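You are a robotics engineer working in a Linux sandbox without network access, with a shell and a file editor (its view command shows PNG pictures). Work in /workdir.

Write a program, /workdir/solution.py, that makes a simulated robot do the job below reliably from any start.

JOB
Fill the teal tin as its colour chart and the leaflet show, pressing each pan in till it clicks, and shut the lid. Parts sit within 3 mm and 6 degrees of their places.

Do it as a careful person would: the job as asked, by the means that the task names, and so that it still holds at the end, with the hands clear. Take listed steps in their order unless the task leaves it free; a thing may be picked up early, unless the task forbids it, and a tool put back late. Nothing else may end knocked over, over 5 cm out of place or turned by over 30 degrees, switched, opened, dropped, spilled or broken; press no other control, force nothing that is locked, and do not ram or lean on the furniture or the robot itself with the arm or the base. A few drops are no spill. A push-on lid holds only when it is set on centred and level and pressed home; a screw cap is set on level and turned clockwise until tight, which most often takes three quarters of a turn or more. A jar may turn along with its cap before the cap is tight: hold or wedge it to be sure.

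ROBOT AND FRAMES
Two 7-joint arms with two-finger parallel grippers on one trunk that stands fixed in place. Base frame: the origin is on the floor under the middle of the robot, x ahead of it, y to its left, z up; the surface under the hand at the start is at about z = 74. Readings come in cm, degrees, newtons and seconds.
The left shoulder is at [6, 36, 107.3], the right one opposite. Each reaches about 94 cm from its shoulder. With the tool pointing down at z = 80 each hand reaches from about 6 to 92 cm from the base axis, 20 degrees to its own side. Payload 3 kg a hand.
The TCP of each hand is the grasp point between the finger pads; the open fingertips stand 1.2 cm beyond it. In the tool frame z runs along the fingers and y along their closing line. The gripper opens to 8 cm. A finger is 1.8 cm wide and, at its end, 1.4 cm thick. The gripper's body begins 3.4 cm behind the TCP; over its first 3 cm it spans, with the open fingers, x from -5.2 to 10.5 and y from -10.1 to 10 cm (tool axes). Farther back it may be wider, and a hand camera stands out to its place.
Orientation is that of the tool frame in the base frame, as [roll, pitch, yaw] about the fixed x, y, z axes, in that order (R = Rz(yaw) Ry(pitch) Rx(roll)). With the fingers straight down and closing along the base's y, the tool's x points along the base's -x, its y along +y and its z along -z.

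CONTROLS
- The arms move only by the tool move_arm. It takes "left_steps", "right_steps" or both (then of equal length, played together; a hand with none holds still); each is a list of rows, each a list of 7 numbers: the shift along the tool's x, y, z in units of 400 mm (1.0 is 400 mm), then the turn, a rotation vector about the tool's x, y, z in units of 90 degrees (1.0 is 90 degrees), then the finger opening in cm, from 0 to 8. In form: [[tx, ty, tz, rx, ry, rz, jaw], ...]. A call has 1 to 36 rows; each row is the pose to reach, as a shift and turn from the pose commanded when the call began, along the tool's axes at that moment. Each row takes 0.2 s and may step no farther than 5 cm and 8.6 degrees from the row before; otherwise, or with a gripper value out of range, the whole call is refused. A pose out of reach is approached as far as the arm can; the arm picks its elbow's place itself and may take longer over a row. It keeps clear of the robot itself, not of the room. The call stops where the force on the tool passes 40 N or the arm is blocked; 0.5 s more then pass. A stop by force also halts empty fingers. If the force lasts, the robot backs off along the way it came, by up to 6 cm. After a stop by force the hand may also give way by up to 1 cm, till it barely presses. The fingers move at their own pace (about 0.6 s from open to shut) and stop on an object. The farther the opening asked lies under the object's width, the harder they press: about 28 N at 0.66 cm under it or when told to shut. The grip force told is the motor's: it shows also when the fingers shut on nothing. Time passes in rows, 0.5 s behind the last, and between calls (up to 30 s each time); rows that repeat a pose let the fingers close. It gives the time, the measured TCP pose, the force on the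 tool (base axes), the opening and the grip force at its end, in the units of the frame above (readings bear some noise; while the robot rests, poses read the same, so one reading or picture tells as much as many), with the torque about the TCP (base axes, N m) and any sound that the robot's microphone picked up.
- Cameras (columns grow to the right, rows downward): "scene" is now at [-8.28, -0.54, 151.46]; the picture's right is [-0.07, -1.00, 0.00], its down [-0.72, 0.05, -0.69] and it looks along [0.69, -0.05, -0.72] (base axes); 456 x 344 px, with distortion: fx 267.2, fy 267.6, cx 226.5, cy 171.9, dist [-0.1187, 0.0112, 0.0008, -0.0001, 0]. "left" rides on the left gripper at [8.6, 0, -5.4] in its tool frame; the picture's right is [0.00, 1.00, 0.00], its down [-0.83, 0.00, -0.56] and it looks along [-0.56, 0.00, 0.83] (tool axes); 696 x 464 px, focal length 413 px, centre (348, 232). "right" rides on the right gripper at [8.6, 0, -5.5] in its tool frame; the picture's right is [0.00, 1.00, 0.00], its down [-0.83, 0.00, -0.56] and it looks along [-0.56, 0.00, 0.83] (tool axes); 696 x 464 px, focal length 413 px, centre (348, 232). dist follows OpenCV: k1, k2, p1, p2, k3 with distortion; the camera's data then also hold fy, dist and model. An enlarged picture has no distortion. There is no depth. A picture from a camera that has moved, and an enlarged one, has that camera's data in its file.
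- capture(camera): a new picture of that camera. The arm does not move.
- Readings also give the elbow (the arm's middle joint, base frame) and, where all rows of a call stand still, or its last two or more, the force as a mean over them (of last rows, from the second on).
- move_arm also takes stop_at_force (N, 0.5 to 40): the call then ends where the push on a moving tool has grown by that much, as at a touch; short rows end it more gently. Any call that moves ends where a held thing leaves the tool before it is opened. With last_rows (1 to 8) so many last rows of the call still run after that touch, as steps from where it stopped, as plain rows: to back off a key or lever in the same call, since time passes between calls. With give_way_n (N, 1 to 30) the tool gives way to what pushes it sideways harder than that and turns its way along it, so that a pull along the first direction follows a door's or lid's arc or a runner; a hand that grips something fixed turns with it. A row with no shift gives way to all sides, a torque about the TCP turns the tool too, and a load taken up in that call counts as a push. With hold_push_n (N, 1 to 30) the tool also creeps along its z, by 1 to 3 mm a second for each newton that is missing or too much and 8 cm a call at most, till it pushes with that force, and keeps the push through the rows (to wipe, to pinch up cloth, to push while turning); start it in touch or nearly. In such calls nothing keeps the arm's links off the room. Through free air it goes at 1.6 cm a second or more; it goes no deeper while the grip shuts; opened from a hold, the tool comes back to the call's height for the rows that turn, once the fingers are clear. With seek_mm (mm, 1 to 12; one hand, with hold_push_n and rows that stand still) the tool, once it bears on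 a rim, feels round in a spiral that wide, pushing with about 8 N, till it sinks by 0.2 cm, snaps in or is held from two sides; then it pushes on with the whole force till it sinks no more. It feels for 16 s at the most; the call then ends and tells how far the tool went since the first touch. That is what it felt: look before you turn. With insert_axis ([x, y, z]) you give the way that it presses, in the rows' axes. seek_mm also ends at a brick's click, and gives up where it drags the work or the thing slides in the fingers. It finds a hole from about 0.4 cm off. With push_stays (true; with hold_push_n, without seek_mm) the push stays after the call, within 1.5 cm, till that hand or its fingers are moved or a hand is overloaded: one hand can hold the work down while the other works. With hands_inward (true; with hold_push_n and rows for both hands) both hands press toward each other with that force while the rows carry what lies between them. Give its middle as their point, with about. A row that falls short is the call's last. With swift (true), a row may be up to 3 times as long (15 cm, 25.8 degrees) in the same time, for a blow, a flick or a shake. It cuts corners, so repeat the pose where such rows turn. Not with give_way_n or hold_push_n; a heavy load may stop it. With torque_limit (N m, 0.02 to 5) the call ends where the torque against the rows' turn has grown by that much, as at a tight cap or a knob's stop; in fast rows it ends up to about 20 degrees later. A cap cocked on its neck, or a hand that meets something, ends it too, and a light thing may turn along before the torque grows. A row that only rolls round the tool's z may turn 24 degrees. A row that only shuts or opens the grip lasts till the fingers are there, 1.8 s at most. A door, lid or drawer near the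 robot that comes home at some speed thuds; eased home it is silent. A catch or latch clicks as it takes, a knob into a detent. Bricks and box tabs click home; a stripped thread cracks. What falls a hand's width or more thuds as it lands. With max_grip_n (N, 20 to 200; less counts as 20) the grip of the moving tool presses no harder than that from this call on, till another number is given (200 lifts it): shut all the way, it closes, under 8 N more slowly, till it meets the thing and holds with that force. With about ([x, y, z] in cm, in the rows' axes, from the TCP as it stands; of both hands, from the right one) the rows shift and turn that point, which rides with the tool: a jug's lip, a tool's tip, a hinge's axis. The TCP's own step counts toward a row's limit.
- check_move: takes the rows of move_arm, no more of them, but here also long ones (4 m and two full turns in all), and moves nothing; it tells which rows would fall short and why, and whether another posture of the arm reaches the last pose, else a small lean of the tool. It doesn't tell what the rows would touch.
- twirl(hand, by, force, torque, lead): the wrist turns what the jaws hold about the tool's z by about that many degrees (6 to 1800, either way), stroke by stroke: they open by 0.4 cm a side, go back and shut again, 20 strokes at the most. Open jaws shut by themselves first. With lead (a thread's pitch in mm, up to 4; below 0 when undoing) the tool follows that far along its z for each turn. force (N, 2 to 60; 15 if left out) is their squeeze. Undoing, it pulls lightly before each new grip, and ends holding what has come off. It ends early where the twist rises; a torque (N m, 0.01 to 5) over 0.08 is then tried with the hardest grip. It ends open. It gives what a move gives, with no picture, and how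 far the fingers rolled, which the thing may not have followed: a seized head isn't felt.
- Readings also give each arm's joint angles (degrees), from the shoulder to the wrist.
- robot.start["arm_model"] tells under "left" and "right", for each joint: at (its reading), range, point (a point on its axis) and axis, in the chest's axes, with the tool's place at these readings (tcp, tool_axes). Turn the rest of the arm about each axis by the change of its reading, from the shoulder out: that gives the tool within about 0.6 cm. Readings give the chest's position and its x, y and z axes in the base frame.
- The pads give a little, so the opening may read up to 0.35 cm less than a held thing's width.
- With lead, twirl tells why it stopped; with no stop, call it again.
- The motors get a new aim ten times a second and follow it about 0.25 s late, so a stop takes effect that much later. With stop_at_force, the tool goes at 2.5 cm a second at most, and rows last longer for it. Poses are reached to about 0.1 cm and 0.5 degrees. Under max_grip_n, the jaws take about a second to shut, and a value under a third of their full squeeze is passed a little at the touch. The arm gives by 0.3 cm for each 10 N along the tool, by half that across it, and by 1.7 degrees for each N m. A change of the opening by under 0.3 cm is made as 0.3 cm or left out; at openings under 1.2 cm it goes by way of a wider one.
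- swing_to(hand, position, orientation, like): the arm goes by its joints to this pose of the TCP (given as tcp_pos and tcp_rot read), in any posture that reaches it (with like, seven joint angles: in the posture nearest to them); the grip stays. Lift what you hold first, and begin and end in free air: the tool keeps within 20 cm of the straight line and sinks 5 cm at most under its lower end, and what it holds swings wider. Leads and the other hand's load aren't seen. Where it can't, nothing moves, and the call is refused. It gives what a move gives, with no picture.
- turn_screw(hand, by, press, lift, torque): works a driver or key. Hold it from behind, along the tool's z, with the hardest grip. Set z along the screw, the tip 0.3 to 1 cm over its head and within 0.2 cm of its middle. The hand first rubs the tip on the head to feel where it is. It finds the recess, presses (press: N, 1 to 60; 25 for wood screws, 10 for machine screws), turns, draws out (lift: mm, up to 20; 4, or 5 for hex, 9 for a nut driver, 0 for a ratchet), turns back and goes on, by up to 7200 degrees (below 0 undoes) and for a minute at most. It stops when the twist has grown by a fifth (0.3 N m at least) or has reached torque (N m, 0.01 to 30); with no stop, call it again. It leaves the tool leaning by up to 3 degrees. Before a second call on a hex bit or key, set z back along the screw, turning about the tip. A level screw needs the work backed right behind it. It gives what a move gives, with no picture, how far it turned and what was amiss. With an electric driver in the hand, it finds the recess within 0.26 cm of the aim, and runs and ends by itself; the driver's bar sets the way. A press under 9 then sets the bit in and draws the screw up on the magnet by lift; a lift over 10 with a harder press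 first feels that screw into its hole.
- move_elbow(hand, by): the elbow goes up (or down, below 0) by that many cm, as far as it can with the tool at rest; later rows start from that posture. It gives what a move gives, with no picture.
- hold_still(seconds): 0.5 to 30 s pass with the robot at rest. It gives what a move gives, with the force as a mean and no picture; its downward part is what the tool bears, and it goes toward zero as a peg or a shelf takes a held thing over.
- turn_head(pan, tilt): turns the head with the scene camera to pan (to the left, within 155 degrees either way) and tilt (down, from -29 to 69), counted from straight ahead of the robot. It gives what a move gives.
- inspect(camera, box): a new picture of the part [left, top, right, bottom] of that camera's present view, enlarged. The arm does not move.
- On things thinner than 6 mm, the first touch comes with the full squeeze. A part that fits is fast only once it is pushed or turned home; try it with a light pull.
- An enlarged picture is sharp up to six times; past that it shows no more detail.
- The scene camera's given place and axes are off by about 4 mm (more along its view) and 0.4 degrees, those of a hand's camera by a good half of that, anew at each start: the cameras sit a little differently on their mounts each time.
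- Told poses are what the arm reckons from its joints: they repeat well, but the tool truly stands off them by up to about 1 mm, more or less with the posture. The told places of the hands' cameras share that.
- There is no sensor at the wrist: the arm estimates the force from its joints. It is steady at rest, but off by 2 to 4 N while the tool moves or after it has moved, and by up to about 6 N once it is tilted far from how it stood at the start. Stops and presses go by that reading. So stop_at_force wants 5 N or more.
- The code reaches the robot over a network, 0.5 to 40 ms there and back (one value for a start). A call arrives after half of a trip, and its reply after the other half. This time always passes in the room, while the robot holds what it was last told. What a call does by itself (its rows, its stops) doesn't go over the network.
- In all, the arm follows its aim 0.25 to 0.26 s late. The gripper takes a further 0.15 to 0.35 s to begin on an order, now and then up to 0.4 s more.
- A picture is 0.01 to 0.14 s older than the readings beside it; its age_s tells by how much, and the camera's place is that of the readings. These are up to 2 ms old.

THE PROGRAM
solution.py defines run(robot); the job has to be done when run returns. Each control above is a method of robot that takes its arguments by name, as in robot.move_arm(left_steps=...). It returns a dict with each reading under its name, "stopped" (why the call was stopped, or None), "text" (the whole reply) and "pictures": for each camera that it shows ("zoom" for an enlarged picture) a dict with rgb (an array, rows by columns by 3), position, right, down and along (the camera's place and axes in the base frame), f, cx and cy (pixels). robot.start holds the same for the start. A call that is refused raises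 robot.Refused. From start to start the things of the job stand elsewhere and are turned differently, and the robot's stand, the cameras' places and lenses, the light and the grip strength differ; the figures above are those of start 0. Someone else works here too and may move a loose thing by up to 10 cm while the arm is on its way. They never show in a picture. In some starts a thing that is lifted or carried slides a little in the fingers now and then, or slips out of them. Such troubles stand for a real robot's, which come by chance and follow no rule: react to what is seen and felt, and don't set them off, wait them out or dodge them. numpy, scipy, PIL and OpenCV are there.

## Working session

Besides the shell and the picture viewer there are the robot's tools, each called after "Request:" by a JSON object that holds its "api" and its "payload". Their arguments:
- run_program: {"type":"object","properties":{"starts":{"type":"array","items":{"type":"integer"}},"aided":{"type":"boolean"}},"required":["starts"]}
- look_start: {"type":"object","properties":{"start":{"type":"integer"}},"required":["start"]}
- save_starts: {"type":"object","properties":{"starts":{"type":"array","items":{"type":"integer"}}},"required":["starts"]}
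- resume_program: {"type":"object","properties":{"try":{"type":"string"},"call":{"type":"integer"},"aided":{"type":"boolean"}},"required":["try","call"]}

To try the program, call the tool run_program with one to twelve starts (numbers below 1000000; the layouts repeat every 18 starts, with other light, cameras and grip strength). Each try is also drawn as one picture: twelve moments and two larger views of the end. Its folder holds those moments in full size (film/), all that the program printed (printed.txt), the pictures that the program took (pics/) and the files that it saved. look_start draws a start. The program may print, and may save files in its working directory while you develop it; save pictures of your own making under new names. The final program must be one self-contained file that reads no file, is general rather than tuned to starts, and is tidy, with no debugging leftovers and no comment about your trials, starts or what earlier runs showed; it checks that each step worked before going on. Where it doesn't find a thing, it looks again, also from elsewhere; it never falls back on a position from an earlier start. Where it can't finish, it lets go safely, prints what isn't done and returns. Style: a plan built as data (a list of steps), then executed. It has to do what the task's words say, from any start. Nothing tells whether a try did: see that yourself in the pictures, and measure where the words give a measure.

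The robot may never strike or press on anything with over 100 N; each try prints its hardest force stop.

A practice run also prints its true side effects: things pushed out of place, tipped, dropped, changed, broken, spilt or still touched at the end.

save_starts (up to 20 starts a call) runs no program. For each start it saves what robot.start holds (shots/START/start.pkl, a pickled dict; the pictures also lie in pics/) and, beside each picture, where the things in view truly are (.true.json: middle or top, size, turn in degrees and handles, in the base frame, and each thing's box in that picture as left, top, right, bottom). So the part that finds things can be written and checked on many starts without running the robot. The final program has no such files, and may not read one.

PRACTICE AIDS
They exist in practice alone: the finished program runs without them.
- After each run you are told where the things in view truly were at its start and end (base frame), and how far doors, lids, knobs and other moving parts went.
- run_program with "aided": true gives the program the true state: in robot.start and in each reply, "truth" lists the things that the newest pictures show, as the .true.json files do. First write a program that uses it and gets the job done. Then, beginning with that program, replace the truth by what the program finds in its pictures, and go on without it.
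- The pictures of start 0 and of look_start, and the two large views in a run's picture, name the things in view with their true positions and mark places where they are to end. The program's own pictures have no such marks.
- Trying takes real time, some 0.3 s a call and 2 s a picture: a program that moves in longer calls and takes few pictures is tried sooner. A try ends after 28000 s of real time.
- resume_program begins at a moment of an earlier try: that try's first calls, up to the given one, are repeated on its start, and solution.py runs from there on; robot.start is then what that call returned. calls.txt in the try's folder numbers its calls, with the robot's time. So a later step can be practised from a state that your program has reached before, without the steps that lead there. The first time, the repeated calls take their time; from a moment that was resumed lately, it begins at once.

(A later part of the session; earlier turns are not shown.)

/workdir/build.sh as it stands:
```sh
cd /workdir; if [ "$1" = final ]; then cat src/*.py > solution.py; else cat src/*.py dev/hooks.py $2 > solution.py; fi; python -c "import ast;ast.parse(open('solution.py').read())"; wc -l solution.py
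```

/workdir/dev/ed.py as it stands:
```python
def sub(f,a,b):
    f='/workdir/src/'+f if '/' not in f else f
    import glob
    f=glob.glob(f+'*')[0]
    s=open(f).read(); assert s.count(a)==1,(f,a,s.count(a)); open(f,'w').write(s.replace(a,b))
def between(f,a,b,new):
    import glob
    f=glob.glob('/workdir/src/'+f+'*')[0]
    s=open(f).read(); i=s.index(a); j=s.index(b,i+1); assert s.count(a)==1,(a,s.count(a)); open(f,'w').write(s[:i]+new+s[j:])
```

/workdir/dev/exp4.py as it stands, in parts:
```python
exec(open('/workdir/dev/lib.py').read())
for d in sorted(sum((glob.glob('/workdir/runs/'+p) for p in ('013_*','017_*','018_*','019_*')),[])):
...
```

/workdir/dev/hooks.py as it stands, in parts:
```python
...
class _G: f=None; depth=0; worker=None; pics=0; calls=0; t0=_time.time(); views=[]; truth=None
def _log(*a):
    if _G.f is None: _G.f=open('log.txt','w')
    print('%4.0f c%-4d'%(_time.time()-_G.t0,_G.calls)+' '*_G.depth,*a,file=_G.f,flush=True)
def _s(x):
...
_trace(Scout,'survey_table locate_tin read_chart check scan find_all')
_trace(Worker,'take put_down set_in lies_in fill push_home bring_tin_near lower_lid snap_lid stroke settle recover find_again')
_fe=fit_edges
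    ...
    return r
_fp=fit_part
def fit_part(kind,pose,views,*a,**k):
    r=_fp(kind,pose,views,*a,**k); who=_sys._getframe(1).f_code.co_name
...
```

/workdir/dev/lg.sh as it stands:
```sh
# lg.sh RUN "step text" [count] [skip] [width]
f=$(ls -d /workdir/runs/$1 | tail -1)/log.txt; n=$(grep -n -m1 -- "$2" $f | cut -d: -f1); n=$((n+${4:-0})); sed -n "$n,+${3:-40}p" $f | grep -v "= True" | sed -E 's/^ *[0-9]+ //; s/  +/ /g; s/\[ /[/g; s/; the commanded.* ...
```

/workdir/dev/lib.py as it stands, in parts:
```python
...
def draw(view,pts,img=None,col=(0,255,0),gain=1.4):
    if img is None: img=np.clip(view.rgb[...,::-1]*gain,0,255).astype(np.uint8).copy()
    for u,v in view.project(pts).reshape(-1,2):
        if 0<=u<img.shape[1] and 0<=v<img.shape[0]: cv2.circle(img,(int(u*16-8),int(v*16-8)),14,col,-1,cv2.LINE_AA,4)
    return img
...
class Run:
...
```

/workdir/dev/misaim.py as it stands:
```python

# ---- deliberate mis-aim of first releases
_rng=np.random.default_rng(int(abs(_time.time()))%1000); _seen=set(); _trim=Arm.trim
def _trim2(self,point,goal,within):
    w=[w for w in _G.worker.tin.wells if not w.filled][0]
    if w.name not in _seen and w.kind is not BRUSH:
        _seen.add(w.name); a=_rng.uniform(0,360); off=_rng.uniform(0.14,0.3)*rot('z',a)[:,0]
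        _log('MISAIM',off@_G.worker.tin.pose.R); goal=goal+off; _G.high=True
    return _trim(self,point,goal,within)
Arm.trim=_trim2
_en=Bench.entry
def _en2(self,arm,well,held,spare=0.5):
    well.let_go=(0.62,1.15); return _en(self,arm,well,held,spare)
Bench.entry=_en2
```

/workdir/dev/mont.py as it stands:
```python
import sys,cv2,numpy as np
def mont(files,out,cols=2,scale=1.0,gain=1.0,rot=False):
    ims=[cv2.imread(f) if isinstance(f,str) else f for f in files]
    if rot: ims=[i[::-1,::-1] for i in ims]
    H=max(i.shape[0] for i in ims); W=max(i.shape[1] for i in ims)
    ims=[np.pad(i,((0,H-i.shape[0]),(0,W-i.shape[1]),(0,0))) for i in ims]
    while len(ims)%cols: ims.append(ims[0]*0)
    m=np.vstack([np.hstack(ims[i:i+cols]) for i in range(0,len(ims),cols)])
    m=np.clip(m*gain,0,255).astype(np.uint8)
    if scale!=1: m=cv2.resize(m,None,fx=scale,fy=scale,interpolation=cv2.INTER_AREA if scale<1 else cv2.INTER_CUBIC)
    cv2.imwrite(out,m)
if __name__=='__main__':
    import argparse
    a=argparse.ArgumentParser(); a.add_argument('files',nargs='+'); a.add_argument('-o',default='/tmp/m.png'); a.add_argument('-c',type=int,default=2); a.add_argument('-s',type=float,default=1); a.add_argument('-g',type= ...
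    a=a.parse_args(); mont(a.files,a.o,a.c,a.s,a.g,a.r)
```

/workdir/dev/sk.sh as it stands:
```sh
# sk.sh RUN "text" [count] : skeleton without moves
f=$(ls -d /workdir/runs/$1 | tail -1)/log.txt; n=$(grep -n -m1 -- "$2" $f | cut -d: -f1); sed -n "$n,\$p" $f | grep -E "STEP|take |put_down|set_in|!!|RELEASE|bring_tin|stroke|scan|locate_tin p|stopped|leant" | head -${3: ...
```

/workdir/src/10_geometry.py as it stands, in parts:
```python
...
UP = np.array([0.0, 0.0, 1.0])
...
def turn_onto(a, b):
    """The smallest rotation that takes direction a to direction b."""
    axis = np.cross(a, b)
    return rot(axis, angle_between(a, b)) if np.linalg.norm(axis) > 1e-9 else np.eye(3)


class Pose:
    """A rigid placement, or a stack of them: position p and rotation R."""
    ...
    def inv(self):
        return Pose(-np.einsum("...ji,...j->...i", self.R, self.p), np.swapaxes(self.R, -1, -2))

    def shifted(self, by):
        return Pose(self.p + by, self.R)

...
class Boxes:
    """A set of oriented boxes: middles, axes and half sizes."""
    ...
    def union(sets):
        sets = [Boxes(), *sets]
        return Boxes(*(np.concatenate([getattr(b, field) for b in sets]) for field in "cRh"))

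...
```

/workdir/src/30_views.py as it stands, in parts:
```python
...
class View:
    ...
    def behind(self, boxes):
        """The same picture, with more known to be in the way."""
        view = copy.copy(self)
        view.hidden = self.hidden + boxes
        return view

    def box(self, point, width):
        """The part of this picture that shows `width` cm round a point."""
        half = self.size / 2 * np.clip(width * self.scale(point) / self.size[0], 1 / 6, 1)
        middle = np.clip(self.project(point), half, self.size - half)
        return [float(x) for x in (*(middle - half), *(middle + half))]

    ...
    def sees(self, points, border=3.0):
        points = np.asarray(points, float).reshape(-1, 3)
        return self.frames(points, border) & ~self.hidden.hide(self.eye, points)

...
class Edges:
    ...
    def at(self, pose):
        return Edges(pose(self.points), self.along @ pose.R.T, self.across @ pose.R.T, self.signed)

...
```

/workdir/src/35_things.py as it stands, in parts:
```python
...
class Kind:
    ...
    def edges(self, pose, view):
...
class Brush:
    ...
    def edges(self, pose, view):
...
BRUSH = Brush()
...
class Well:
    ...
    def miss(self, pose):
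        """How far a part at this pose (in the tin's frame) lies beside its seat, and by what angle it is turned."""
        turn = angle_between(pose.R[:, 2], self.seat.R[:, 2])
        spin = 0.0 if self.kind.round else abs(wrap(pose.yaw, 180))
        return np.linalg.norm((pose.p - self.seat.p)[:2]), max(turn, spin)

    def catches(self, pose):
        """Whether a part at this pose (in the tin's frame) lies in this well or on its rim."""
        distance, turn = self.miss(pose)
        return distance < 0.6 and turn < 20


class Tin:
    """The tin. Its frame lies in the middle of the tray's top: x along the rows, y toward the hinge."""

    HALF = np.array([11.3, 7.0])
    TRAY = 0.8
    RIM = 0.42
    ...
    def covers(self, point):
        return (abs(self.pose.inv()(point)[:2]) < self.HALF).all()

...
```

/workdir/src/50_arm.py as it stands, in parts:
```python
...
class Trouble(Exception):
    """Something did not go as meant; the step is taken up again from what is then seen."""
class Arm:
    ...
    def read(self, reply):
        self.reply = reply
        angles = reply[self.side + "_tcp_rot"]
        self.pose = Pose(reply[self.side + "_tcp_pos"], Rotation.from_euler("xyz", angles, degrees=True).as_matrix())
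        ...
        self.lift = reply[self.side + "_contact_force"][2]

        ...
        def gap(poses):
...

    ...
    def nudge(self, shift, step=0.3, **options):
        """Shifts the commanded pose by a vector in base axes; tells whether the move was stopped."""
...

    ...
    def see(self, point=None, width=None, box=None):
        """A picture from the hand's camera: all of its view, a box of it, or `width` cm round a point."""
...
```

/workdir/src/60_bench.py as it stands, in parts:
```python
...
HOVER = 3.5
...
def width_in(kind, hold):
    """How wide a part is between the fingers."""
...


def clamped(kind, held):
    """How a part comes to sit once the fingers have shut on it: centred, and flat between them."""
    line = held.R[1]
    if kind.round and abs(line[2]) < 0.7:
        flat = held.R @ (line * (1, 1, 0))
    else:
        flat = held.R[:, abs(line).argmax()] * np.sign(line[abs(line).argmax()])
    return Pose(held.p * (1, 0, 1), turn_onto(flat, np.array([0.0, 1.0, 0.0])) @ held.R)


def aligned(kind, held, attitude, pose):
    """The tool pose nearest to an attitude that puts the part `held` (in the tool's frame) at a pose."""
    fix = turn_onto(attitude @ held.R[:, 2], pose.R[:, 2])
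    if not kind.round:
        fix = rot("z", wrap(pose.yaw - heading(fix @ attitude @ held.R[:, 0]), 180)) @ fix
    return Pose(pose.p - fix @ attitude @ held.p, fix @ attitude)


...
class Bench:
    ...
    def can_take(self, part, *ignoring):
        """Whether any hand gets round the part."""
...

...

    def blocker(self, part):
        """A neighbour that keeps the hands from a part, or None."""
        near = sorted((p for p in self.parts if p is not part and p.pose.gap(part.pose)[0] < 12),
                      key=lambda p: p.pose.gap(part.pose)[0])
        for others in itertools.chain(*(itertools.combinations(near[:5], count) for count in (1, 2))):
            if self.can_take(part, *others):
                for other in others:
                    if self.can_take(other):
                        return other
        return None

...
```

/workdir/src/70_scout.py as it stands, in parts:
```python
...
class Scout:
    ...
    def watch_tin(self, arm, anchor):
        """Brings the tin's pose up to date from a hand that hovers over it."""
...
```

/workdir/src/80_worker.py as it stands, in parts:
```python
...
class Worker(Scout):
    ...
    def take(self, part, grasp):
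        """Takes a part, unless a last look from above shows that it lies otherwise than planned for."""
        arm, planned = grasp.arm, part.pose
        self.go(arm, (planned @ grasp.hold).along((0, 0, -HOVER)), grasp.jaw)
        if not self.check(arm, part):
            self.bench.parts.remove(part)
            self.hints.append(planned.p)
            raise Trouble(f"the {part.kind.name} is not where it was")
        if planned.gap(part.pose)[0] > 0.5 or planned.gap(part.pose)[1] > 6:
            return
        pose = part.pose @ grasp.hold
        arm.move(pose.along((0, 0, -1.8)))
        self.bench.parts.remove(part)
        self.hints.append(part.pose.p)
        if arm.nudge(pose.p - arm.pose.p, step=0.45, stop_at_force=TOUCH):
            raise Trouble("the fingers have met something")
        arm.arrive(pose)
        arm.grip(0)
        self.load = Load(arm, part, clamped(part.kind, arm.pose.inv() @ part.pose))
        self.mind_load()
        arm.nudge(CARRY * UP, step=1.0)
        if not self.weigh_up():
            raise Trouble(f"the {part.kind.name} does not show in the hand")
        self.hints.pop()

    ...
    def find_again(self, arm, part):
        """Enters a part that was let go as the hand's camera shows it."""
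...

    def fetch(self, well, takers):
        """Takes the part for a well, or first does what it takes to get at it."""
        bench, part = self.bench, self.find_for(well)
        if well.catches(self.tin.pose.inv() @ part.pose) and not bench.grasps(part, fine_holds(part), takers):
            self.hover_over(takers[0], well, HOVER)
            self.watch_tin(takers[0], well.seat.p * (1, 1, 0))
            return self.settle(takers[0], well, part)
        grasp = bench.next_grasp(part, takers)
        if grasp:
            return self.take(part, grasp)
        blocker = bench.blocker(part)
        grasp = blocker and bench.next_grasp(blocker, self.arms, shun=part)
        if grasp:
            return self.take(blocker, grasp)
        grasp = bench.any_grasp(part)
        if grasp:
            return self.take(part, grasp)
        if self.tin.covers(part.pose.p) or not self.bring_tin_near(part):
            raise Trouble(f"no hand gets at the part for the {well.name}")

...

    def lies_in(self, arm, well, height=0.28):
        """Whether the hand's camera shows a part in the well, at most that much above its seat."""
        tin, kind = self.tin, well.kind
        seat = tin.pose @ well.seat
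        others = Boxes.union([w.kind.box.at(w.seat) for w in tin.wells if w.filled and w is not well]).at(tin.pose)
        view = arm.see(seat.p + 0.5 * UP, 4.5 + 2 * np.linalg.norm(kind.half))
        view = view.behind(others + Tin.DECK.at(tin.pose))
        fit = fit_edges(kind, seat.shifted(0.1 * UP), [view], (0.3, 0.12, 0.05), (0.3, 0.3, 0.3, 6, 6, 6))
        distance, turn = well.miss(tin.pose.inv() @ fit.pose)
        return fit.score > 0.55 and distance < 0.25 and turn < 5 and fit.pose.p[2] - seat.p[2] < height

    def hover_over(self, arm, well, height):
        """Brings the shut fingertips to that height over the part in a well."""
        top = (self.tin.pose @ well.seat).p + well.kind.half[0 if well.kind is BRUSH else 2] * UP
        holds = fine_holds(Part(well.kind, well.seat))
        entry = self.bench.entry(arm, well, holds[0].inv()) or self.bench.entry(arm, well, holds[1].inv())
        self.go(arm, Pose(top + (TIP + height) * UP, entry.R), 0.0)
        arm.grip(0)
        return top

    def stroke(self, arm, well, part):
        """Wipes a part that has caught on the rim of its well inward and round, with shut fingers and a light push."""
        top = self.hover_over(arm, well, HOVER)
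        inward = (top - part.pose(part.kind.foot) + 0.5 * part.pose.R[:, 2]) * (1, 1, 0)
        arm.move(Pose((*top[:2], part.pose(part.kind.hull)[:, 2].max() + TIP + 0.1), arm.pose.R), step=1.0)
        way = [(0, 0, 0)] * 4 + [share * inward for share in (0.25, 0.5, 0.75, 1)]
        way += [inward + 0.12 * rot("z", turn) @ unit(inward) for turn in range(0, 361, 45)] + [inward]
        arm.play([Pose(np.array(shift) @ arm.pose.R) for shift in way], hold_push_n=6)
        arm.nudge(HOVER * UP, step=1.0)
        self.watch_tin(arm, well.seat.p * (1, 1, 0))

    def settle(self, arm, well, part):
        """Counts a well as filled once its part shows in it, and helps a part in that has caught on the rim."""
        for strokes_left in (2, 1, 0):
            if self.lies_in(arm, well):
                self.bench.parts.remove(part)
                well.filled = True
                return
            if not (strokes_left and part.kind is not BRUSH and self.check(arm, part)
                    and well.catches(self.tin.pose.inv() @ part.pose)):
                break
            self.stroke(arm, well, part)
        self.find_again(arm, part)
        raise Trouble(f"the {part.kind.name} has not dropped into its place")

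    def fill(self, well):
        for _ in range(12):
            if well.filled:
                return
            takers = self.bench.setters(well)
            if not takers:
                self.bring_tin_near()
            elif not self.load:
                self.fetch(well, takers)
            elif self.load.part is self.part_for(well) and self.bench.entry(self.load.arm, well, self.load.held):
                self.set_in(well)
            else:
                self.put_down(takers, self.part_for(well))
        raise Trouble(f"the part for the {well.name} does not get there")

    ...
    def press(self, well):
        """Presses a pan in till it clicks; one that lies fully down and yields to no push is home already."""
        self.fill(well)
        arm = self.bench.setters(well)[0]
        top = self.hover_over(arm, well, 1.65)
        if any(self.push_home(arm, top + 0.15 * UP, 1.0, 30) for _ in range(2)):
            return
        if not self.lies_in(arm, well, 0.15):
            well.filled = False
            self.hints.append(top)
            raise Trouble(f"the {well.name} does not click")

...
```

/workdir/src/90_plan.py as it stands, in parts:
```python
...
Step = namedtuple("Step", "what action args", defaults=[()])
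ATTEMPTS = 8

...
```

```bash
cd /workdir && cat > /tmp/e4.py <<'EOF'
exec(open('/workdir/dev/ed.py').read())
sub('35','''        return distance < 0.6 and turn < 20
''','''        return distance < 0.6 and turn < 20

    def seats(self, pose, pressed=False):
        """Whether it lies in this well; a pan stands a little proud till it is pressed."""
        distance, turn = self.miss(pose)
        proud = 0.15 if pressed else 0.36 if self.kind.rim else 0.22
        return distance < 0.27 and turn < 4.5 and pose.p[2] - self.seat.p[2] < proud
''')
between('80','    def lies_in(self, arm, well, height=0.28):','    def hover_over(self, arm, well, height):','''    def see_in(self, arm, well):
        """The pose, in the tin's frame, of the part in a well or on its rim; None if the camera shows none."""
        tin, kind = self.tin, well.kind
        self.watch_tin(arm, well.seat.p * (1, 1, 0))
        seat = tin.pose @ well.seat
        others = Boxes.union([w.kind.box.at(w.seat) for w in tin.wells if w.filled and w is not well])
        view = arm.see(seat.p + 0.5 * UP, 4.5 + 2 * np.linalg.norm(kind.half))
        fit = fit_in_well(kind, seat, view.behind((others + Tin.DECK).at(tin.pose)))
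        return tin.pose.inv() @ fit.pose if fit.score > 0.65 else None

''')
sub('80','''        arm.nudge(HOVER * UP, step=1.0)
        self.watch_tin(arm, well.seat.p * (1, 1, 0))

''','''        arm.nudge(HOVER * UP, step=1.0)

''')
between('80','    def settle(self, arm, well, part):','    def fill(self, well):','''    def settle(self, arm, well, part):
        """Counts a well as filled once its part shows in it, and helps a part in that has caught on the rim."""
        bench, tin = self.bench, self.tin
        part.pose = tin.pose @ well.seat
        for strokes_left in (2, 1, 0):
            pose = self.see_in(arm, well)
            if not pose:
                break
            if well.seats(pose):
                bench.parts = [other for other in bench.parts if not tin.covers(other.pose.p)]
                well.filled = True
                return
            part.pose = tin.pose @ pose
            if part.kind is BRUSH or not strokes_left or not well.catches(pose):
                break
            self.stroke(arm, well, part)
        self.find_again(arm, part)
        raise Trouble(f"the {part.kind.name} has not dropped into its place")

''')
sub('80','''            self.watch_tin(takers[0], well.seat.p * (1, 1, 0))
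''','')
sub('80','''        if not self.lies_in(arm, well, 0.15):
''','''        pose = self.see_in(arm, well)
        if not (pose and well.seats(pose, pressed=True)):
''')
EOF
python /tmp/e4.py && sed -i 's/set_in lies_in fill/set_in see_in fill/' dev/hooks.py && python - <<'EOF'
s=open('/workdir/dev/hooks.py').read()
s=s.replace("_fp=fit_part\n","""_fw=fit_in_well
def fit_in_well(kind,pose,view):
    r=_fw(kind,pose,view); views=[view]; pose=pose.shifted(0.1*UP)
    _log('lies_in','p%s'%view.n,_s(r),'d',r.pose.p-pose.p,'%.1f'%pose.gap(r.pose)[1])
    _G.views.append(('lies_in',_G.calls,[view.n],[(v.hidden.c,v.hidden.R,v.hidden.h) for v in views],kind.name,(pose.p,pose.R),(r.pose.p,r.pose.R),[w.filled for w in _G.worker.tin.wells]))
    return r
_fp=fit_part
""")
open('/workdir/dev/hooks.py','w').write(s)
EOF
sh build.sh dev dev/misaim.py
```

```text
2306 solution.py
```

Request:
{"api": "run_program", "payload": {"starts": [0,7]}}

```text
start 0: the program ran to its end; ended at 676 s after 552 calls; force stops 0; side effects: none; picture: runs/020_start0/film.png
truly, at the start (base frame, cm): teal tin middle [66.1, -6.3, 74.8], turned -83.0 degrees; white eraser middle [61.5, -36.1, 75.4], turned 149.0 degrees; travel brush middle [75.6, -30.5, 76.2], turned -90.0 degrees; large green pan middle [58.2, 27.8, 75.4], turned -89.0 degrees; large red pan middle [55.9, 24.4, 75.4], turned -93.0 degrees; large grey pan middle [55.4, 13.9, 75.4], turned -136.0 degrees; large blue pan middle [55.5, 20.3, 75.4], turned -72.0 degrees; large yellow pan middle [68.6, 20.0, 75.4], turned 144.0 degrees; large brown pan middle [67.9, 26.3, 75.4], turned 121.0 degrees; large pink pan middle [62.7, 15.1, 75.4], turned -23.0 degrees; large black pan middle [76.4,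 23.0, 75.4], turned -91.0 degrees; large teal pan middle [70.9, 11.4, 75.4], turned -77.0 degrees; large purple pan middle [69.5, -33.7, 75.4], turned -167.0 degrees; large beige pan middle [55.9, -29.0, 75.4], turned 6.0 degrees; large orange pan middle [65.7, -42.1, 75.1], turned 37.0 degrees; round gold pan middle [63.5, -21.9, 75.4], turned -114.0 degrees
truly, at the end (base frame, cm): teal tin middle [67.3, -6.8, 74.8], turned -83.0 degrees; white eraser middle [64.9, -15.6, 75.1], turned 97.0 degrees; travel brush middle [67.3, -6.7, 75.5], turned -83.0 degrees; large green pan middle [63.1, -0.7, 75.1], turned -82.0 degrees; large red pan middle [70.3, -2.5, 75.1], turned 98.0 degrees; large grey pan middle [64.1, -8.8, 75.1], turned -82.0 degrees; large blue pan middle [71.3, -10.6, 75.1], turned -83.0 degrees; large yellow pan middle [69.7, 2.8, 75.1], turned -83.0 degrees; large brown pan middle [63.7, -6.1, 75.1], turned 97.0 degrees; large pink pan middle [70.7, -5.2, 75.1], turned 97.0 degrees; large black pan middle [64.4, -11.5, 75.1], turned -82.0 degrees; large teal pan middle [62.7, 1.9, 75.1], turned 98.0 degrees; large purple pan middle [71.0, -7.9, 75.1], turned 97.0 degrees; large beige pan middle [63.4, -3.4, 75.1], turned -83.0 degrees; large orange pan middle [70.0, 0.1, 75.1], turned 98.0 degrees; round gold pan middle [71.9, -14.7, 75.1], turned -175.0 degrees
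The tin is filled and shut.
calls 552 real 353 s

start 7: the program ran to its end; ended at 913 s after 738 calls; force stops 0; side effects: none; picture: runs/020_start7/film.png
truly, at the start (base frame, cm): teal tin middle [57.3, -15.5, 74.8], turned -90.0 degrees; white eraser middle [58.0, -42.3, 75.4], turned -42.0 degrees; travel brush middle [65.6, -40.5, 76.2], turned -90.0 degrees; large green pan middle [48.2, 16.6, 75.4], turned -86.0 degrees; large red pan middle [55.8, 8.3, 75.4], turned 49.0 degrees; large grey pan middle [50.5, 7.2, 75.4], turned 101.0 degrees; large blue pan middle [62.4, 12.3, 75.4], turned 66.0 degrees; large yellow pan middle [59.9, -1.3, 75.1], turned 73.0 degrees; large brown pan middle [56.1, 3.3, 75.4], turned -86.0 degrees; large pink pan middle [64.6, 18.8, 75.4], turned 131.0 degrees; large black pan middle [62.0, 7.4, 75.4], turned -88.0 degrees; large teal pan middle [64.1, 3.3, 75.4], turned -83.0 degrees; large purple pan middle [50.9, -35.7, 75.4], turned -45.0 degrees; large beige pan middle [50.9, -41.3, 75.4], turned -34.0 degrees; large orange pan middle [43.8, -48.6, 75.3], turned 79.0 degrees; round gold pan middle [59.9, -30.1, 75.3], turned -128.0 degrees
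truly, at the end (base frame, cm): teal tin middle [58.2, -15.4, 74.8], turned -91.0 degrees; white eraser middle [54.6, -23.9, 75.1], turned -91.0 degrees; travel brush middle [58.2, -15.4, 75.5], turned -90.0 degrees; large green pan middle [54.7, -8.9, 75.1], turned 90.0 degrees; large red pan middle [61.7, -11.7, 75.1], turned -90.0 degrees; large grey pan middle [54.6, -17.0, 75.1], turned 90.0 degrees; large blue pan middle [61.6, -19.8, 75.1], turned -91.0 degrees; large yellow pan middle [61.8, -6.3, 75.1], turned -91.0 degrees; large brown pan middle [54.7, -14.3, 75.1], turned -91.0 degrees; large pink pan middle [61.7, -14.4, 75.1], turned -90.0 degrees; large black pan middle [54.6, -19.7, 75.1], turned -91.0 degrees; large teal pan middle [54.8, -6.2, 75.1], turned 89.0 degrees; large purple pan middle [61.6, -17.1, 75.1], turned -91.0 degrees; large beige pan middle [54.7, -11.6, 75.1], turned -90.0 degrees; large orange pan middle [61.7, -9.0, 75.1], turned 91.0 degrees; round gold pan middle [61.6, -24.0, 75.1], turned 179.0 degrees
set in the back row, pan 1: the right hand was stopped in row 7 (right hand): the held thing left the tool
set in the back row, pan 1: the pan does not show in the hand
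set in the back row, pan 1: the pan is not where it was
set in the back row, pan 5: the pan has not dropped into its place
set in the front row, pan 3: the pan has slipped from the fingers
The tin is filled and shut.
calls 738 real 484 s
```

```bash
cd /workdir && for s in 0 7; do echo "=== $s"; grep -E "MISAIM|lies_in p|stroke |!! settle|!! push" runs/020_start$s/log.txt | sed -E 's/^ *[0-9]+ //; s/  +/ /g; s/\[ /[/g; s/Fit\(\(\[[^]]*\]//; s/stroke .*/stroke/; s/lies_in p[0-9]+ //' | awk '/MISAIM/{printf "\n"} {printf "%s | ", $0}' | cut -c1-260; echo; done; sh dev/sk.sh '020_start7' 'STEP set in the back row, pan 1' 30 170
```

```text
=== 0

c66 MISAIM [-0.22 0.1 0. ] | c74  y-83.3 t15.4) s0.99 n187) d [0.03 0.22 0.14] 15.4 | c74 stroke | c82  y-84.1 t0.5) s0.99 n164) d [-0.05 0.01 0.09] 0.8 | 
c107 MISAIM [0.05 0.19 0. ] | c115  y-82.6 t0.2) s0.98 n164) d [0. -0.01 0.09] 0.7 | 
c153 MISAIM [-0.15 -0.07 0. ] | c158  y-82.4 t0.5) s0.98 n164) d [0. 0. 0.09] 1.3 | 
c181 MISAIM [-0.11 -0.17 0. ] | c188  y-83.1 t0.5) s0.98 n164) d [-0.01 -0.02 0.08] 0.7 | 
c213 MISAIM [0.21 0.1 0. ] | c218  y-83.1 t0.3) s0.98 n163) d [-0. -0.02 0.06] 0.3 | 
c238 MISAIM [-0.12 -0.09 0. ] | c246  y-83.5 t0.3) s0.98 n164) d [0.02 0.02 0.07] 0.5 | 
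c283 MISAIM [-0.01 0.14 0. ] | c288  y-82.6 t0.4) s0.98 n164) d [0.03 0.02 0.07] 1.0 | 
c308 MISAIM [-0.09 0.17 0. ] | c316  y-82.8 t0.5) s0.97 n164) d [0.03 0.02 0.09] 1.0 | 
c340 MISAIM [0.03 0.16 0. ] | c348  y-83.0 t0.3) s0.98 n162) d [0.04 -0.03 0.05] 0.4 | 
c371 MISAIM [-0.01 0.29 0. ] | c379  y-84.9 t4.6) s0.97 n162) d [0.1 -0. 0.08] 4.8 | c379 stroke | c386  y-84.3 t0.5) s0.97 n164) d [-0.04 0. 0.06] 0.9 | 
c407 MISAIM [-0.14 0.26 0. ] | c415  y-83.5 t8.1) s0.98 n160) d [0.2 0.05 0.16] 8.1 | c415 stroke | c422  y-83.1 t0.4) s0.97 n164) d [-0. 0.03 0.06] 0.6 | 
c442 MISAIM [-0.16 0.03 0. ] | c450  y-82.6 t0.5) s0.98 n164) d [0.04 0. 0.06] 0.9 | 
c474 MISAIM [-0.16 -0.22 0. ] | c482  y-85.6 t6.6) s0.98 n122) d [-0.15 -0.01 0.13] 7.0 | c482 stroke | c489  y-82.4 t0.9) s0.96 n96) d [-0.01 -0.04 -0.11] 0.9 | 
c504 MISAIM [0.18 -0.17 0. ] | c512  y-82.4 t0.3) s0.99 n140) d [0. -0. 0.08] 0.3 | c537  y-82.1 t89.9) s0.89 n174) d [-0.04 0.06 -0.04] 0.4 | 

=== 7

c158 MISAIM [0.23 -0.11 0. ] | c166  y-88.1 t7.9) s0.98 n181) d [-0.1 -0.02 0.18] 8.1 | c166 stroke | c173  y-90.9 t0.3) s0.98 n164) d [-0.02 0.01 0.07] 0.6 | 
c210 MISAIM [0.09 -0.2 0. ] | c216  y-88.4 t0.3) s0.98 n164) d [-0.01 -0. 0.09] 1.6 | 
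c239 MISAIM [0.04 0.27 0. ] | c247  y-89.6 t5.4) s0.97 n162) d [0.15 0.01 0.13] 5.4 | c247 stroke | c254  y-90.2 t0.4) s0.99 n164) d [-0.01 0.03 0.09] 0.4 | 
c283 MISAIM [-0.15 0.17 0. ] | c291  y-93.5 t10.4) s0.98 n190) d [0. 0.1 0.23] 10.8 | c291 stroke | c299  y-90.3 t0.3) s0.98 n164) d [-0.05 -0.02 0.09] 0.4 | 
c322 MISAIM [0.06 -0.2 0. ] | c330  y-85.0 t10.2) s0.59 n171) d [-0.42 0.1 0.6 ] 11.3 | c333 !! settle the pan has not dropped into its place | c356  y-90.3 t0.3) s0.97 n164) d [0.01 -0.01 0.06] 0.5 | 
c380 MISAIM [-0.17 -0.04 0. ] | c388  y-89.0 t14.7) s0.98 n187) d [-0.03 0.12 0.15] 14.8 | c388 stroke | c395  y-89.9 t0.4) s0.98 n164) d [0. -0.05 0.07] 0.5 | 
c430 MISAIM [0.21 -0.1 0. ] | c438  y-92.0 t15.7) s0.99 n188) d [0.04 -0.3 0.18] 15.9 | c438 stroke | c445  y-89.8 t0.5) s0.98 n163) d [0.02 -0.05 0.05] 0.6 | 
c479 MISAIM [-0.15 0.25 0. ] | c487  y-89.9 t4.7) s0.97 n162) d [0.14 0.04 0.11] 4.7 | c487 stroke | c494  y-89.9 t0.5) s0.99 n164) d [-0.04 0.01 0.06] 0.7 | 
c534 MISAIM [0.15 0.07 0. ] | c540  y-90.1 t0.3) s0.98 n162) d [0.01 -0.02 0.05] 0.4 | 
c562 MISAIM [-0.15 0.23 0. ] | c570  y-90.4 t0.4) s0.98 n163) d [0.01 0.01 0.05] 0.4 | 
c590 MISAIM [-0.19 -0.01 0. ] | c598  y-86.8 t15.4) s0.98 n187) d [-0. 0.14 0.14] 15.8 | c598 stroke | c605  y-90.0 t0.4) s0.99 n164) d [0. -0.06 0.06] 0.6 | 
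c625 MISAIM [0.11 -0.16 0. ] | c630  y-91.0 t0.4) s0.97 n164) d [0.01 0.01 0.06] 0.8 | 
c650 MISAIM [0.2 -0.11 0. ] | c658  y-90.4 t1.2) s0.99 n122) d [-0.22 -0.28 0.34] 1.2 | c658 stroke | c665  y-90.4 t11.0) s0.99 n120) d [0. -0.15 0.07] 11.0 | c665 stroke | c672  y-90.2 t0.8) s0.97 n96) d [-0.04 -0.05 -0.11] 0.8 | 
c687 MISAIM [0.15 0.04 0. ] | c695  y-90.0 t0.5) s1.00 n138) d [0.01 -0.01 0.02] 0.5 | c723  y-90.0 t89.9) s0.93 n176) d [-0.01 0.11 -0.04] 0.3 | 

c48 #### STEP set in the back row, pan 1
c48 take pan([59.92 -1.42 74.98] y73.4 t22.7)[1.02 0.85 0.13] G(right ([0.86 0.1 1.26] y-158.8 t34.3) 5.3)
c59 put_down [right left] pan([59.94 -1.24 77.74] y92.1 t16.1)[0.85 0.7 0.12]
c60 . r 15 [52.77 -3.42 80.63] [176.4 -16.4 -112.1] F [2. -0. 2.] o 0.85 stopped in row 7 (right hand): the held thing left the tool
c60 !! put_down the right hand was stopped in row 7 (right hand): the held thing left the tool
c60 !! fill the right hand was stopped in row 7 (right hand): the held thing left the tool
c67 locate_tin p67 ([57.15 -15.34 74.81] y-89.7 t0.4) s1.00 n2706) d [-0.01 -0.03 0.01] 0.2
c67 scan [52.77 -3.42 75.01] 0
c75 take pan([54.32 0.56 75.79] y-58.7 t90.0) G(right ([1.53 -0.45 0.51] y31.3 t72.1) 5.3)
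c83 !! take the pan does not show in the hand
c83 !! fill the pan does not show in the hand
c84 put_down [right left] pan([54.57 0.46 75.78] y-20.6 t90.0)
c88 RELEASE back row, pan 1 [-3.08 -17.32 0.45] yaw -58.2 tilt 69.8 held [-0.07 0.11 1.73]
c91 take pan([50.48 7.26 75.39] y-78.7 t0.0)[0.55 0.58 0.63] G(right ([0. -0. 0.8] y-90.0 t0.0) 3.5)
c93 !! take the pan is not where it was
c93 !! fill the pan is not where it was
c99 locate_tin p99 ([57.13 -15.32 74.8 ] y-89.7 t0.4) s1.00 n2707) d [0. 0.01 0.01] 0.2
c99 scan [50.48 7.26 75. ] 0
c108 take pan([43.67 -2.6 75.16] y-85.3 t90.0) G(left ([0.8 -0. 0. ] y-90.0 t90.0) 2.9)
c115 put_down [left right] pan([43.62 -2.59 77.69] y-56.0 t89.9)
c118 RELEASE back row, pan 1 [-0.89 -19.25 0.41] yaw 54.6 tilt 90.2 held [-0.03 0. 0.82]
c121 take pan([41.93 -4.76 75.18] y-31.1 t90.0) G(left ([1.56 -0. 0.7 ] y180.0 t66.0) 4.7)
c130 put_down [left right] pan([42.01 -4.71 77.67] y133.3 t90.0)[1.04 0.87 0.15]
c134 RELEASE back row, pan 1 [0.84 -18.3 0.09] yaw 39.5 tilt 41.3 held [0.08 -0. 1.64]
c139 take pan([42.31 -7.04 74.86] y-49.8 t0.0)[1.05 0.89 0.11] G(left ([0. 0. 1.2] y90.0 t0.0) 3.5)
c147 set_in back row, pan 1
c162 RELEASE back row, pan 1 [0.23 -0.12 0.15] yaw -0.1 tilt 0.0 held [-0.08 -0.03 1.21]
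c166 stroke left back row, pan 1 pan([60.67 -6.29 75.43] y-88.1 t7.9)[0.56 0.49 0.18]
c173 #### STEP press in the back row, pan 1
c179 #### STEP set in the back row, pan 2
```

```bash
cd /workdir && sh dev/lg.sh '020_start7' 'STEP set in the back row, pan 1' 125 0 175 | grep -v move_elbow | cut -c1-175
```

```text
c48 #### STEP set in the back row, pan 1
c48 fill back row, pan 1
c48 take pan([59.92 -1.42 74.98] y73.4 t22.7)[1.02 0.85 0.13] G(right ([0.86 0.1 1.26] y-158.8 t34.3) 5.3)
c49 . l 6 [55.65 10.14 107.32] [180. 0. 152.4] F [-0. -0. -0.] o 7.99
c50 . l swing_to [38. 40.02 107.27] [-179.9 -0.2 179.9] F [-0. -1. 0.] o 7.99
c51 . r 17 [59.8 -0.32 103.56] [-179.7 -11.8 -88.7] F [0. -0. 1.] o 5.29
c52 . r 7 [59.88 -0.34 79.84] [-179.9 -11.9 -88.7] F [0. -0. 1.] o 5.29
c53 check right pan([59.92 -1.42 74.98] y73.4 t22.7)[1.02 0.85 0.13]
c54 check p54 ([59.89 -1.26 75.15] y73.5 t23.8) s0.95 n157) d [-0.03 0.16 0.17] 2.9
c55 . r 2 [59.91 -0.68 78.43] [178. -10.4 -86.9] F [0. -1. 2.] o 5.29
c56 . r 6 [59.97 -1.01 76.63] [178.1 -10.4 -86.9] F [0. -0. 2.] o 5.29
c57 . r 3 [59.96 -1. 76.64] [178.1 -10.3 -86.9] F [0. -0. 2.] o 3.29
c58 . r 5 [59.97 -1. 79.14] [178.1 -10.3 -86.9] F [1. -1. 0.] o 3.29
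c59 weigh_up p59 ([59.94 -1.25 77.65] y91.0 t23.1) s0.66 n143) d [0.01 0.01 -0. ] 1.7
c59 weigh_up p59 ([59.94 -1.24 77.74] y92.1 t16.1) s0.97 n151) d [0.01 0.02 0.09] 8.8
c59 put_down [right left] pan([59.94 -1.24 77.74] y92.1 t16.1)[0.85 0.7 0.12]
c60 . r 15 [52.77 -3.42 80.63] [176.4 -16.4 -112.1] F [2. -0. 2.] o 0.85 stopped in row 7 (right hand): the held thing left the tool
c60 !! put_down the right hand was stopped in row 7 (right hand): the held thing left the tool
c60 !! fill the right hand was stopped in row 7 (right hand): the held thing left the tool
c60 recover
c61 . r 3 [52.78 -3.4 80.67] [176.3 -16.3 -112.1] F [2. -1. 3.] o 1.8
c62 . r 5 [52.77 -3.46 83.61] [176.3 -16.3 -112.1] F [1. -1. 1.] o 1.8
c63 . r 15 [51.98 -3.91 107.35] [-179.9 -0.2 -145.3] F [1. 0. 1.] o 1.8
c64 . r swing_to [38.03 -40. 107.28] [-179.9 -0.1 -180. ] F [1. -0. -0.] o 1.8
c64 locate_tin
c65 . r 11 [52.83 -17.1 99.34] [179.8 -14.3 -158. ] F [0. -1. 2.] o 7.99
c67 locate_tin p67 ([57.15 -15.34 74.81] y-89.7 t0.4) s1.00 n2706) d [-0.01 -0.03 0.01] 0.2
c67 fill back row, pan 1
c67 find_all
c67 scan [52.77 -3.42 75.01] 0
c68 . r 6 [48.93 -5.99 99.53] [-179.9 -13.9 -145. ] F [2. -0. 1.] o 7.99
c70 check right eraser([53. -23.44 77.14] y12.4 t76.9)
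c71 check p71 ([52.95 -23.29 77.21] y13.8 t70.4) s0.65 n141) d [-0.05 0.15 0.07] 8.7
c71 = False
c72 check right pan([54.36 0.62 75.66] y-8.8 t90.0)
c73 check p73 ([54.32 0.56 75.79] y-58.7 t90.0) s1.00 n94) d [-0.04 -0.06 0.14] 0.3
c75 take pan([54.32 0.56 75.79] y-58.7 t90.0) G(right ([1.53 -0.45 0.51] y31.3 t72.1) 5.3)
c76 . r 17 [51.52 -0.64 99.51] [-168.5 -12.8 -54.8] F [2. -0. 0.] o 5.29
c77 . r 11 [52.31 0.74 80.51] [-169.2 -21.7 -33.2] F [-0. -0. 0.] o 5.29
c77 check right pan([54.32 0.56 75.79] y-58.7 t90.0)
c78 check p78 ([54.57 0.46 75.78] y-20.6 t90.0) s0.99 n117) d [0.26 -0.1 -0.02] 0.1
c79 . r 2 [53.1 0.64 78.98] [-169.2 -21.7 -33.2] F [0. 0. 1.] o 5.29
c80 . r 7 [53.92 0.54 77.32] [-169.2 -21.7 -33.2] F [1. 0. 0.] o 5.29
c81 . r 3 [53.93 0.54 77.37] [-169. -21.8 -33.3] F [-0. 0. 2.] o 3.53
c82 . r 5 [53.92 0.56 79.78] [-169.1 -21.8 -33.3] F [1. -0. -0.] o 3.53
c83 weigh_up p83 ([54.57 0.54 78.23] y-126.1 t88.9) s0.24 n103) d [-0.01 0.03 0.04] 0.6
c83 weigh_up p83 ([54.58 0.58 78.09] y-120.0 t87.9) s0.33 n106) d [0. 0.06 -0.1 ] 10.7
c83 weigh_up p83 ([54.53 0.45 78.3 ] y-69.6 t71.9) s0.38 n105) d [-0.05 -0.06 0.11] 7.8
c83 weigh_up p83 ([54.62 0.37 78.43] y-168.3 t73.6) s0.34 n111) d [0.05 -0.15 0.23] 7.6
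c83 weigh_up p83 ([54.66 0.24 77.85] y-50.8 t88.3) s0.29 n106) d [-0.08 -0.25 0.02] 10.3
c83 weigh_up p83 ([54.56 0.43 77.5 ] y-58.7 t76.8) s0.36 n108) d [-0.18 -0.07 -0.33] 2.4
c83 weigh_up p83 ([54.78 0.34 78.18] y-160.1 t83.9) s0.37 n111) d [0.04 -0.16 0.35] 14.5
c83 weigh_up p83 ([54.12 0.93 77.73] y-139.0 t87.6) s0.29 n100) d [-0.07 0.16 -0.28] 4.2
c83 weigh_up p83 ([54.27 0.68 78.12] y-80.0 t82.4) s0.31 n100) d [0.08 -0.09 0.12] 5.9
c83 weigh_up p83 ([54.07 0.93 77.77] y-175.2 t75.1) s0.39 n103) d [-0.12 0.16 -0.23] 1.4
c83 weigh_up p83 ([54.3 0.77 77.56] y-122.0 t89.9) s0.33 n109) d [-0.05 0.01 -0.08] 5.6
c83 weigh_up p83 ([54.37 0.61 77.95] y-67.5 t73.4) s0.41 n105) d [0.02 -0.14 0.3 ] 4.7
c83 weigh_up p83 ([54.36 0.64 77.71] y149.9 t71.6) s0.31 n110) d [0.01 -0.11 0.07] 11.9
c83 weigh_up p83 ([54.99 0.39 78.34] y-113.0 t84.3) s0.29 n107) d [0.03 0.12 -0.03] 17.5
c83 weigh_up p83 ([54.66 0.32 77.57] y-49.0 t78.6) s0.37 n109) d [-0.31 0.06 -0.8 ] 6.8
c83 weigh_up p83 ([54.96 0.3 78.53] y-151.2 t84.3) s0.30 n107) d [-0.01 0.04 0.16] 16.5
c83 weigh_up p83 ([55.04 0.43 77.8 ] y-112.4 t86.8) s0.27 n118) d [-0.09 0.19 -0.21] 8.8
c83 weigh_up p83 ([55.26 0.26 78.36] y-83.5 t74.4) s0.40 n111) d [0.13 0.01 0.35] 12.0
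c83 weigh_up p83 ([54.91 0.19 77.61] y177.5 t78.6) s0.28 n108) d [-0.22 -0.06 -0.4 ] 11.6
c83 !! take the pan does not show in the hand
c83 !! fill the pan does not show in the hand
c83 recover
c84 . r 5 [53.94 0.56 82.78] [-169.1 -21.7 -33.3] F [-0. 0. -1.] o 3.47
c84 fill back row, pan 1
c84 put_down [right left] pan([54.57 0.46 75.78] y-20.6 t90.0)
c85 . r 17 [46.23 -1.87 82.83] [179.3 -11.9 -116.8] F [2. -1. 1.] o 3.47
c86 . r 8 [44.24 -2.37 79.38] [179.9 -17.7 -138.6] F [1. -0. 2.] o 3.47
c87 weigh_up p87 ([43.85 -2.7 77.8 ] y-168.3 t86.3) s0.32 n100) d [-0.03 -0.02 0.07] 2.6
c87 weigh_up p87 ([43.87 -2.57 77.76] y-135.7 t81.2) s0.46 n103) d [-0.01 0.11 0.04] 6.1
c87 weigh_up p87 ([43.82 -2.59 77.71] y-147.6 t69.8) s0.53 n106) d [-0.06 0.09 -0.02] 4.3
c87 weigh_up p87 ([43.76 -2.61 77.82] y0.8 t84.2) s0.43 n99) d [-0.12 0.07 0.1 ] 8.7
c87 weigh_up p87 ([43.76 -2.55 77.21] y-87.2 t85.6) s0.40 n105) d [-0.02 0.2 -0.14] 5.7
c87 weigh_up p87 ([44.09 -2.38 76.47] y-138.2 t73.7) s0.47 n117) d [0.3 0.38 -0.88] 3.2
c87 weigh_up p87 ([43.77 -2.57 77.26] y-31.8 t85.8) s0.44 n102) d [-0.02 0.19 -0.08] 14.6
c87 weigh_up p87 ([43.93 -2.54 78.01] y-126.7 t83.8) s0.43 n96) d [-0.3 -0.18 0.43] 4.1
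c87 weigh_up p87 ([43.83 -2.61 78.11] y-135.4 t76.0) s0.45 n107) d [-0.41 -0.24 0.53] 4.2
c87 weigh_up p87 ([44.28 -2.29 77.42] y36.0 t73.5) s0.44 n93) d [0.04 0.07 -0.16] 6.5
c87 weigh_up p87 ([43.96 -2.51 77.59] y-128.8 t83.2) s0.43 n102) d [-0.19 -0.07 0.39] 4.2
c87 weigh_up p87 ([43.84 -2.58 77.72] y-148.2 t69.2) s0.55 n106) d [-0.31 -0.13 0.53] 4.7
c87 weigh_up p87 ([43.86 -2.55 77.62] y-1.6 t84.0) s0.43 n88) d [-0.28 -0.1 0.43] 8.7
c87 weigh_up p87 ([43.78 -2.57 77.21] y-85.4 t85.9) s0.47 n102) d [0.25 0.43 -0.67] 10.9
c87 weigh_up p87 ([43.81 -2.53 76.95] y-132.3 t74.9) s0.40 n108) d [0.28 0.47 -0.93] 3.1
c87 weigh_up p87 ([43.71 -2.59 77.34] y-24.4 t84.2) s0.41 n103) d [0.19 0.4 -0.54] 13.4
c87 weigh_up p87 ([43.62 -2.58 76.95] y-88.9 t83.8) s0.47 n108) d [0.19 0.5 -0.54] 7.8
c87 weigh_up p87 ([43.49 -2.79 77.49] y-118.1 t71.7) s0.37 n109) d [0.06 0.28 -0.01] 6.8
c87 weigh_up p87 ([43.49 -2.61 76.96] y-16.1 t84.2) s0.42 n117) d [0.06 0.47 -0.54] 14.2
c88 . r 10 [44.26 -2.43 77.2 ] [179.9 -17.8 -138.6] F [1. -1. 1.] o 3.47
c88 RELEASE back row, pan 1 [-3.08 -17.32 0.45] yaw -58.2 tilt 69.8 held [-0.07 0.11 1.73]
c89 . r 3 [44.26 -2.43 77.2 ] [179.9 -17.8 -139.1] F [2. -1. 2.] o 4.57
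c90 . r 5 [44.24 -2.41 80.66] [179.9 -17.7 -139.1] F [2. -1. 0.] o 4.57
c90 find_again right pan([43.84 -2.65 75.11] y-155.6 t90.0)
c90 check right pan([43.84 -2.65 75.11] y-155.6 t90.0)
c91 check p91 ([43.67 -2.6 75.16] y-85.3 t90.0) s0.97 n130) d [-0.17 0.05 0.06] 16.5
c91 find_all
c91 take pan([50.48 7.26 75.39] y-78.7 t0.0)[0.55 0.58 0.63] G(right ([0. -0. 0.8] y-90.0 t0.0) 3.5)
c92 . r 10 [50.42 7.3 79.63] [179.9 -0.4 -168.6] F [-0. -0. 3.] o 3.47
c92 check right pan([50.48 7.26 75.39] y-78.7 t0.0)[0.55 0.58 0.63]
c93 check p93 ([50.48 7.42 75.43] y-86.5 t9.9) s0.07 n181) d [0. 0.16 0.03] 12.7
c93 = False
c93 !! take the pan is not where it was
c93 !! fill the pan is not where it was
c93 recover
c94 . r 5 [50.47 7.32 82.71] [179.9 -0.4 -168.6] F [-0. 0. -1.] o 3.47
c95 . r 13 [46.01 3.08 107.23] [-179.7 0.1 -135.6] F [-0. 1. 1.] o 3.47
c96 . r swing_to [38.01 -39.99 107.36] [-180. 0.1 179.9] F [2. -0. 0.] o 3.47
c96 locate_tin
c97 . r 11 [52.75 -17.05 99.22] [-180. -14.5 -158. ] F [1. -1. 2.] o 7.99
c99 locate_tin p99 ([57.13 -15.32 74.8 ] y-89.7 t0.4) s1.00 n2707) d [0. 0.01 0.01] 0.2
c99 fill back row, pan 1
c99 find_all
c99 scan [50.48 7.26 75. ] 0
c100 . r 6 [57.89 -14.93 107.39] [180. 0.2 -157.6] F [0. -1. 2.] o 7.99
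c101 . r swing_to [37.95 -40.03 107.26] [180. 0.2 179.9] F [2. -1. 2.] o 7.99
c102 . l 11 [46.6 9.74 99.51] [-179.9 -14.2 147. ] F [-1. -2. 0.] o 7.99
c104 check left pan([48.52 13.26 75.31] y-79.5 t0.0)[0.55 0.58 0.62]
c105 check p105 ([48.49 13.25 75.4 ] y-79.7 t0.0) s0.97 n202) d [-0.03 -0.02 0.09] 0.2
```

```bash
cd /workdir && python - <<'EOF'
exec(open('/workdir/dev/lib.py').read())
r=Run('020_start7')
def one(n,i=0):
    t,vs,p0,p1=r.at(n)[i]; v=vs[-1]; P=t.edges(p1,v).at(p1).points; return draw(v,P[v.sees(P)],None,(0,255,0),1.3)
mont([one(54),one(59,1),one(78),one(83),one(87),one(91)],'/tmp/m4.png',3,0.66)
EOF
```

```text
(no output)
```

View /tmp/m4.png

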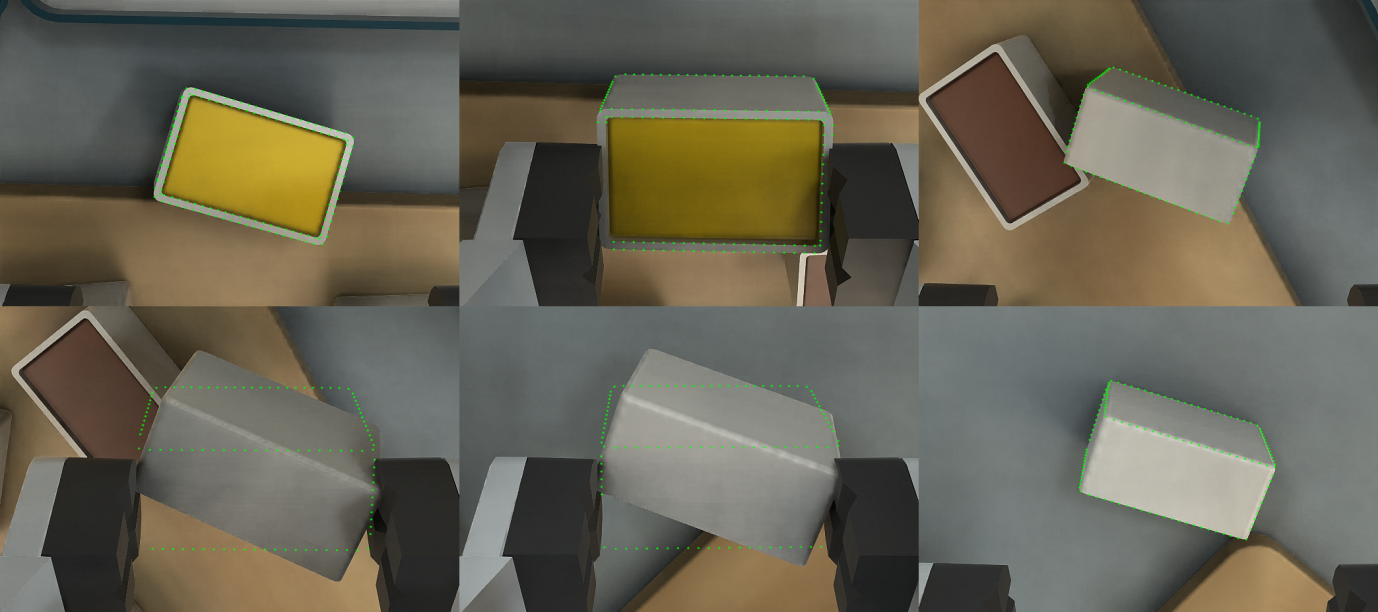

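```bash
cd /workdir && cat > /tmp/e5.py <<'EOF'
exec(open('/workdir/dev/ed.py').read())
between('60','def clamped(kind, held):','def aligned(kind, held, attitude, pose):','''def clamped(kind, held, opening):
    """How a part comes to sit once the fingers have shut on it: centred, and flat unless the opening speaks against."""
    line = held.R[1]
    if kind.round and abs(line[2]) < 0.7:
        flat = held.R @ (line * (1, 1, 0))
    else:
        flat = held.R[:, abs(line).argmax()] * np.sign(line[abs(line).argmax()])
    ways = [Pose(held.p * (1, 0, 1), R) for R in (turn_onto(flat, np.array([0.0, 1.0, 0.0])) @ held.R, held.R)]
    return ways[int(opening > width_in(kind, ways[0].inv()))]


''')
sub('80',"clamped(part.kind, arm.pose.inv() @ part.pose))","clamped(part.kind, arm.pose.inv() @ part.pose, arm.opening))")
sub('60','''        """A neighbour that keeps the hands from a part, or None."""
''','''        """A neighbour that keeps the hands from a part, or None."""
        if self.can_take(part):
            return None
''')
sub('90',"ATTEMPTS = 8","ATTEMPTS = 10")
EOF
python /tmp/e5.py && sh build.sh
```

```text
2295 solution.py
```

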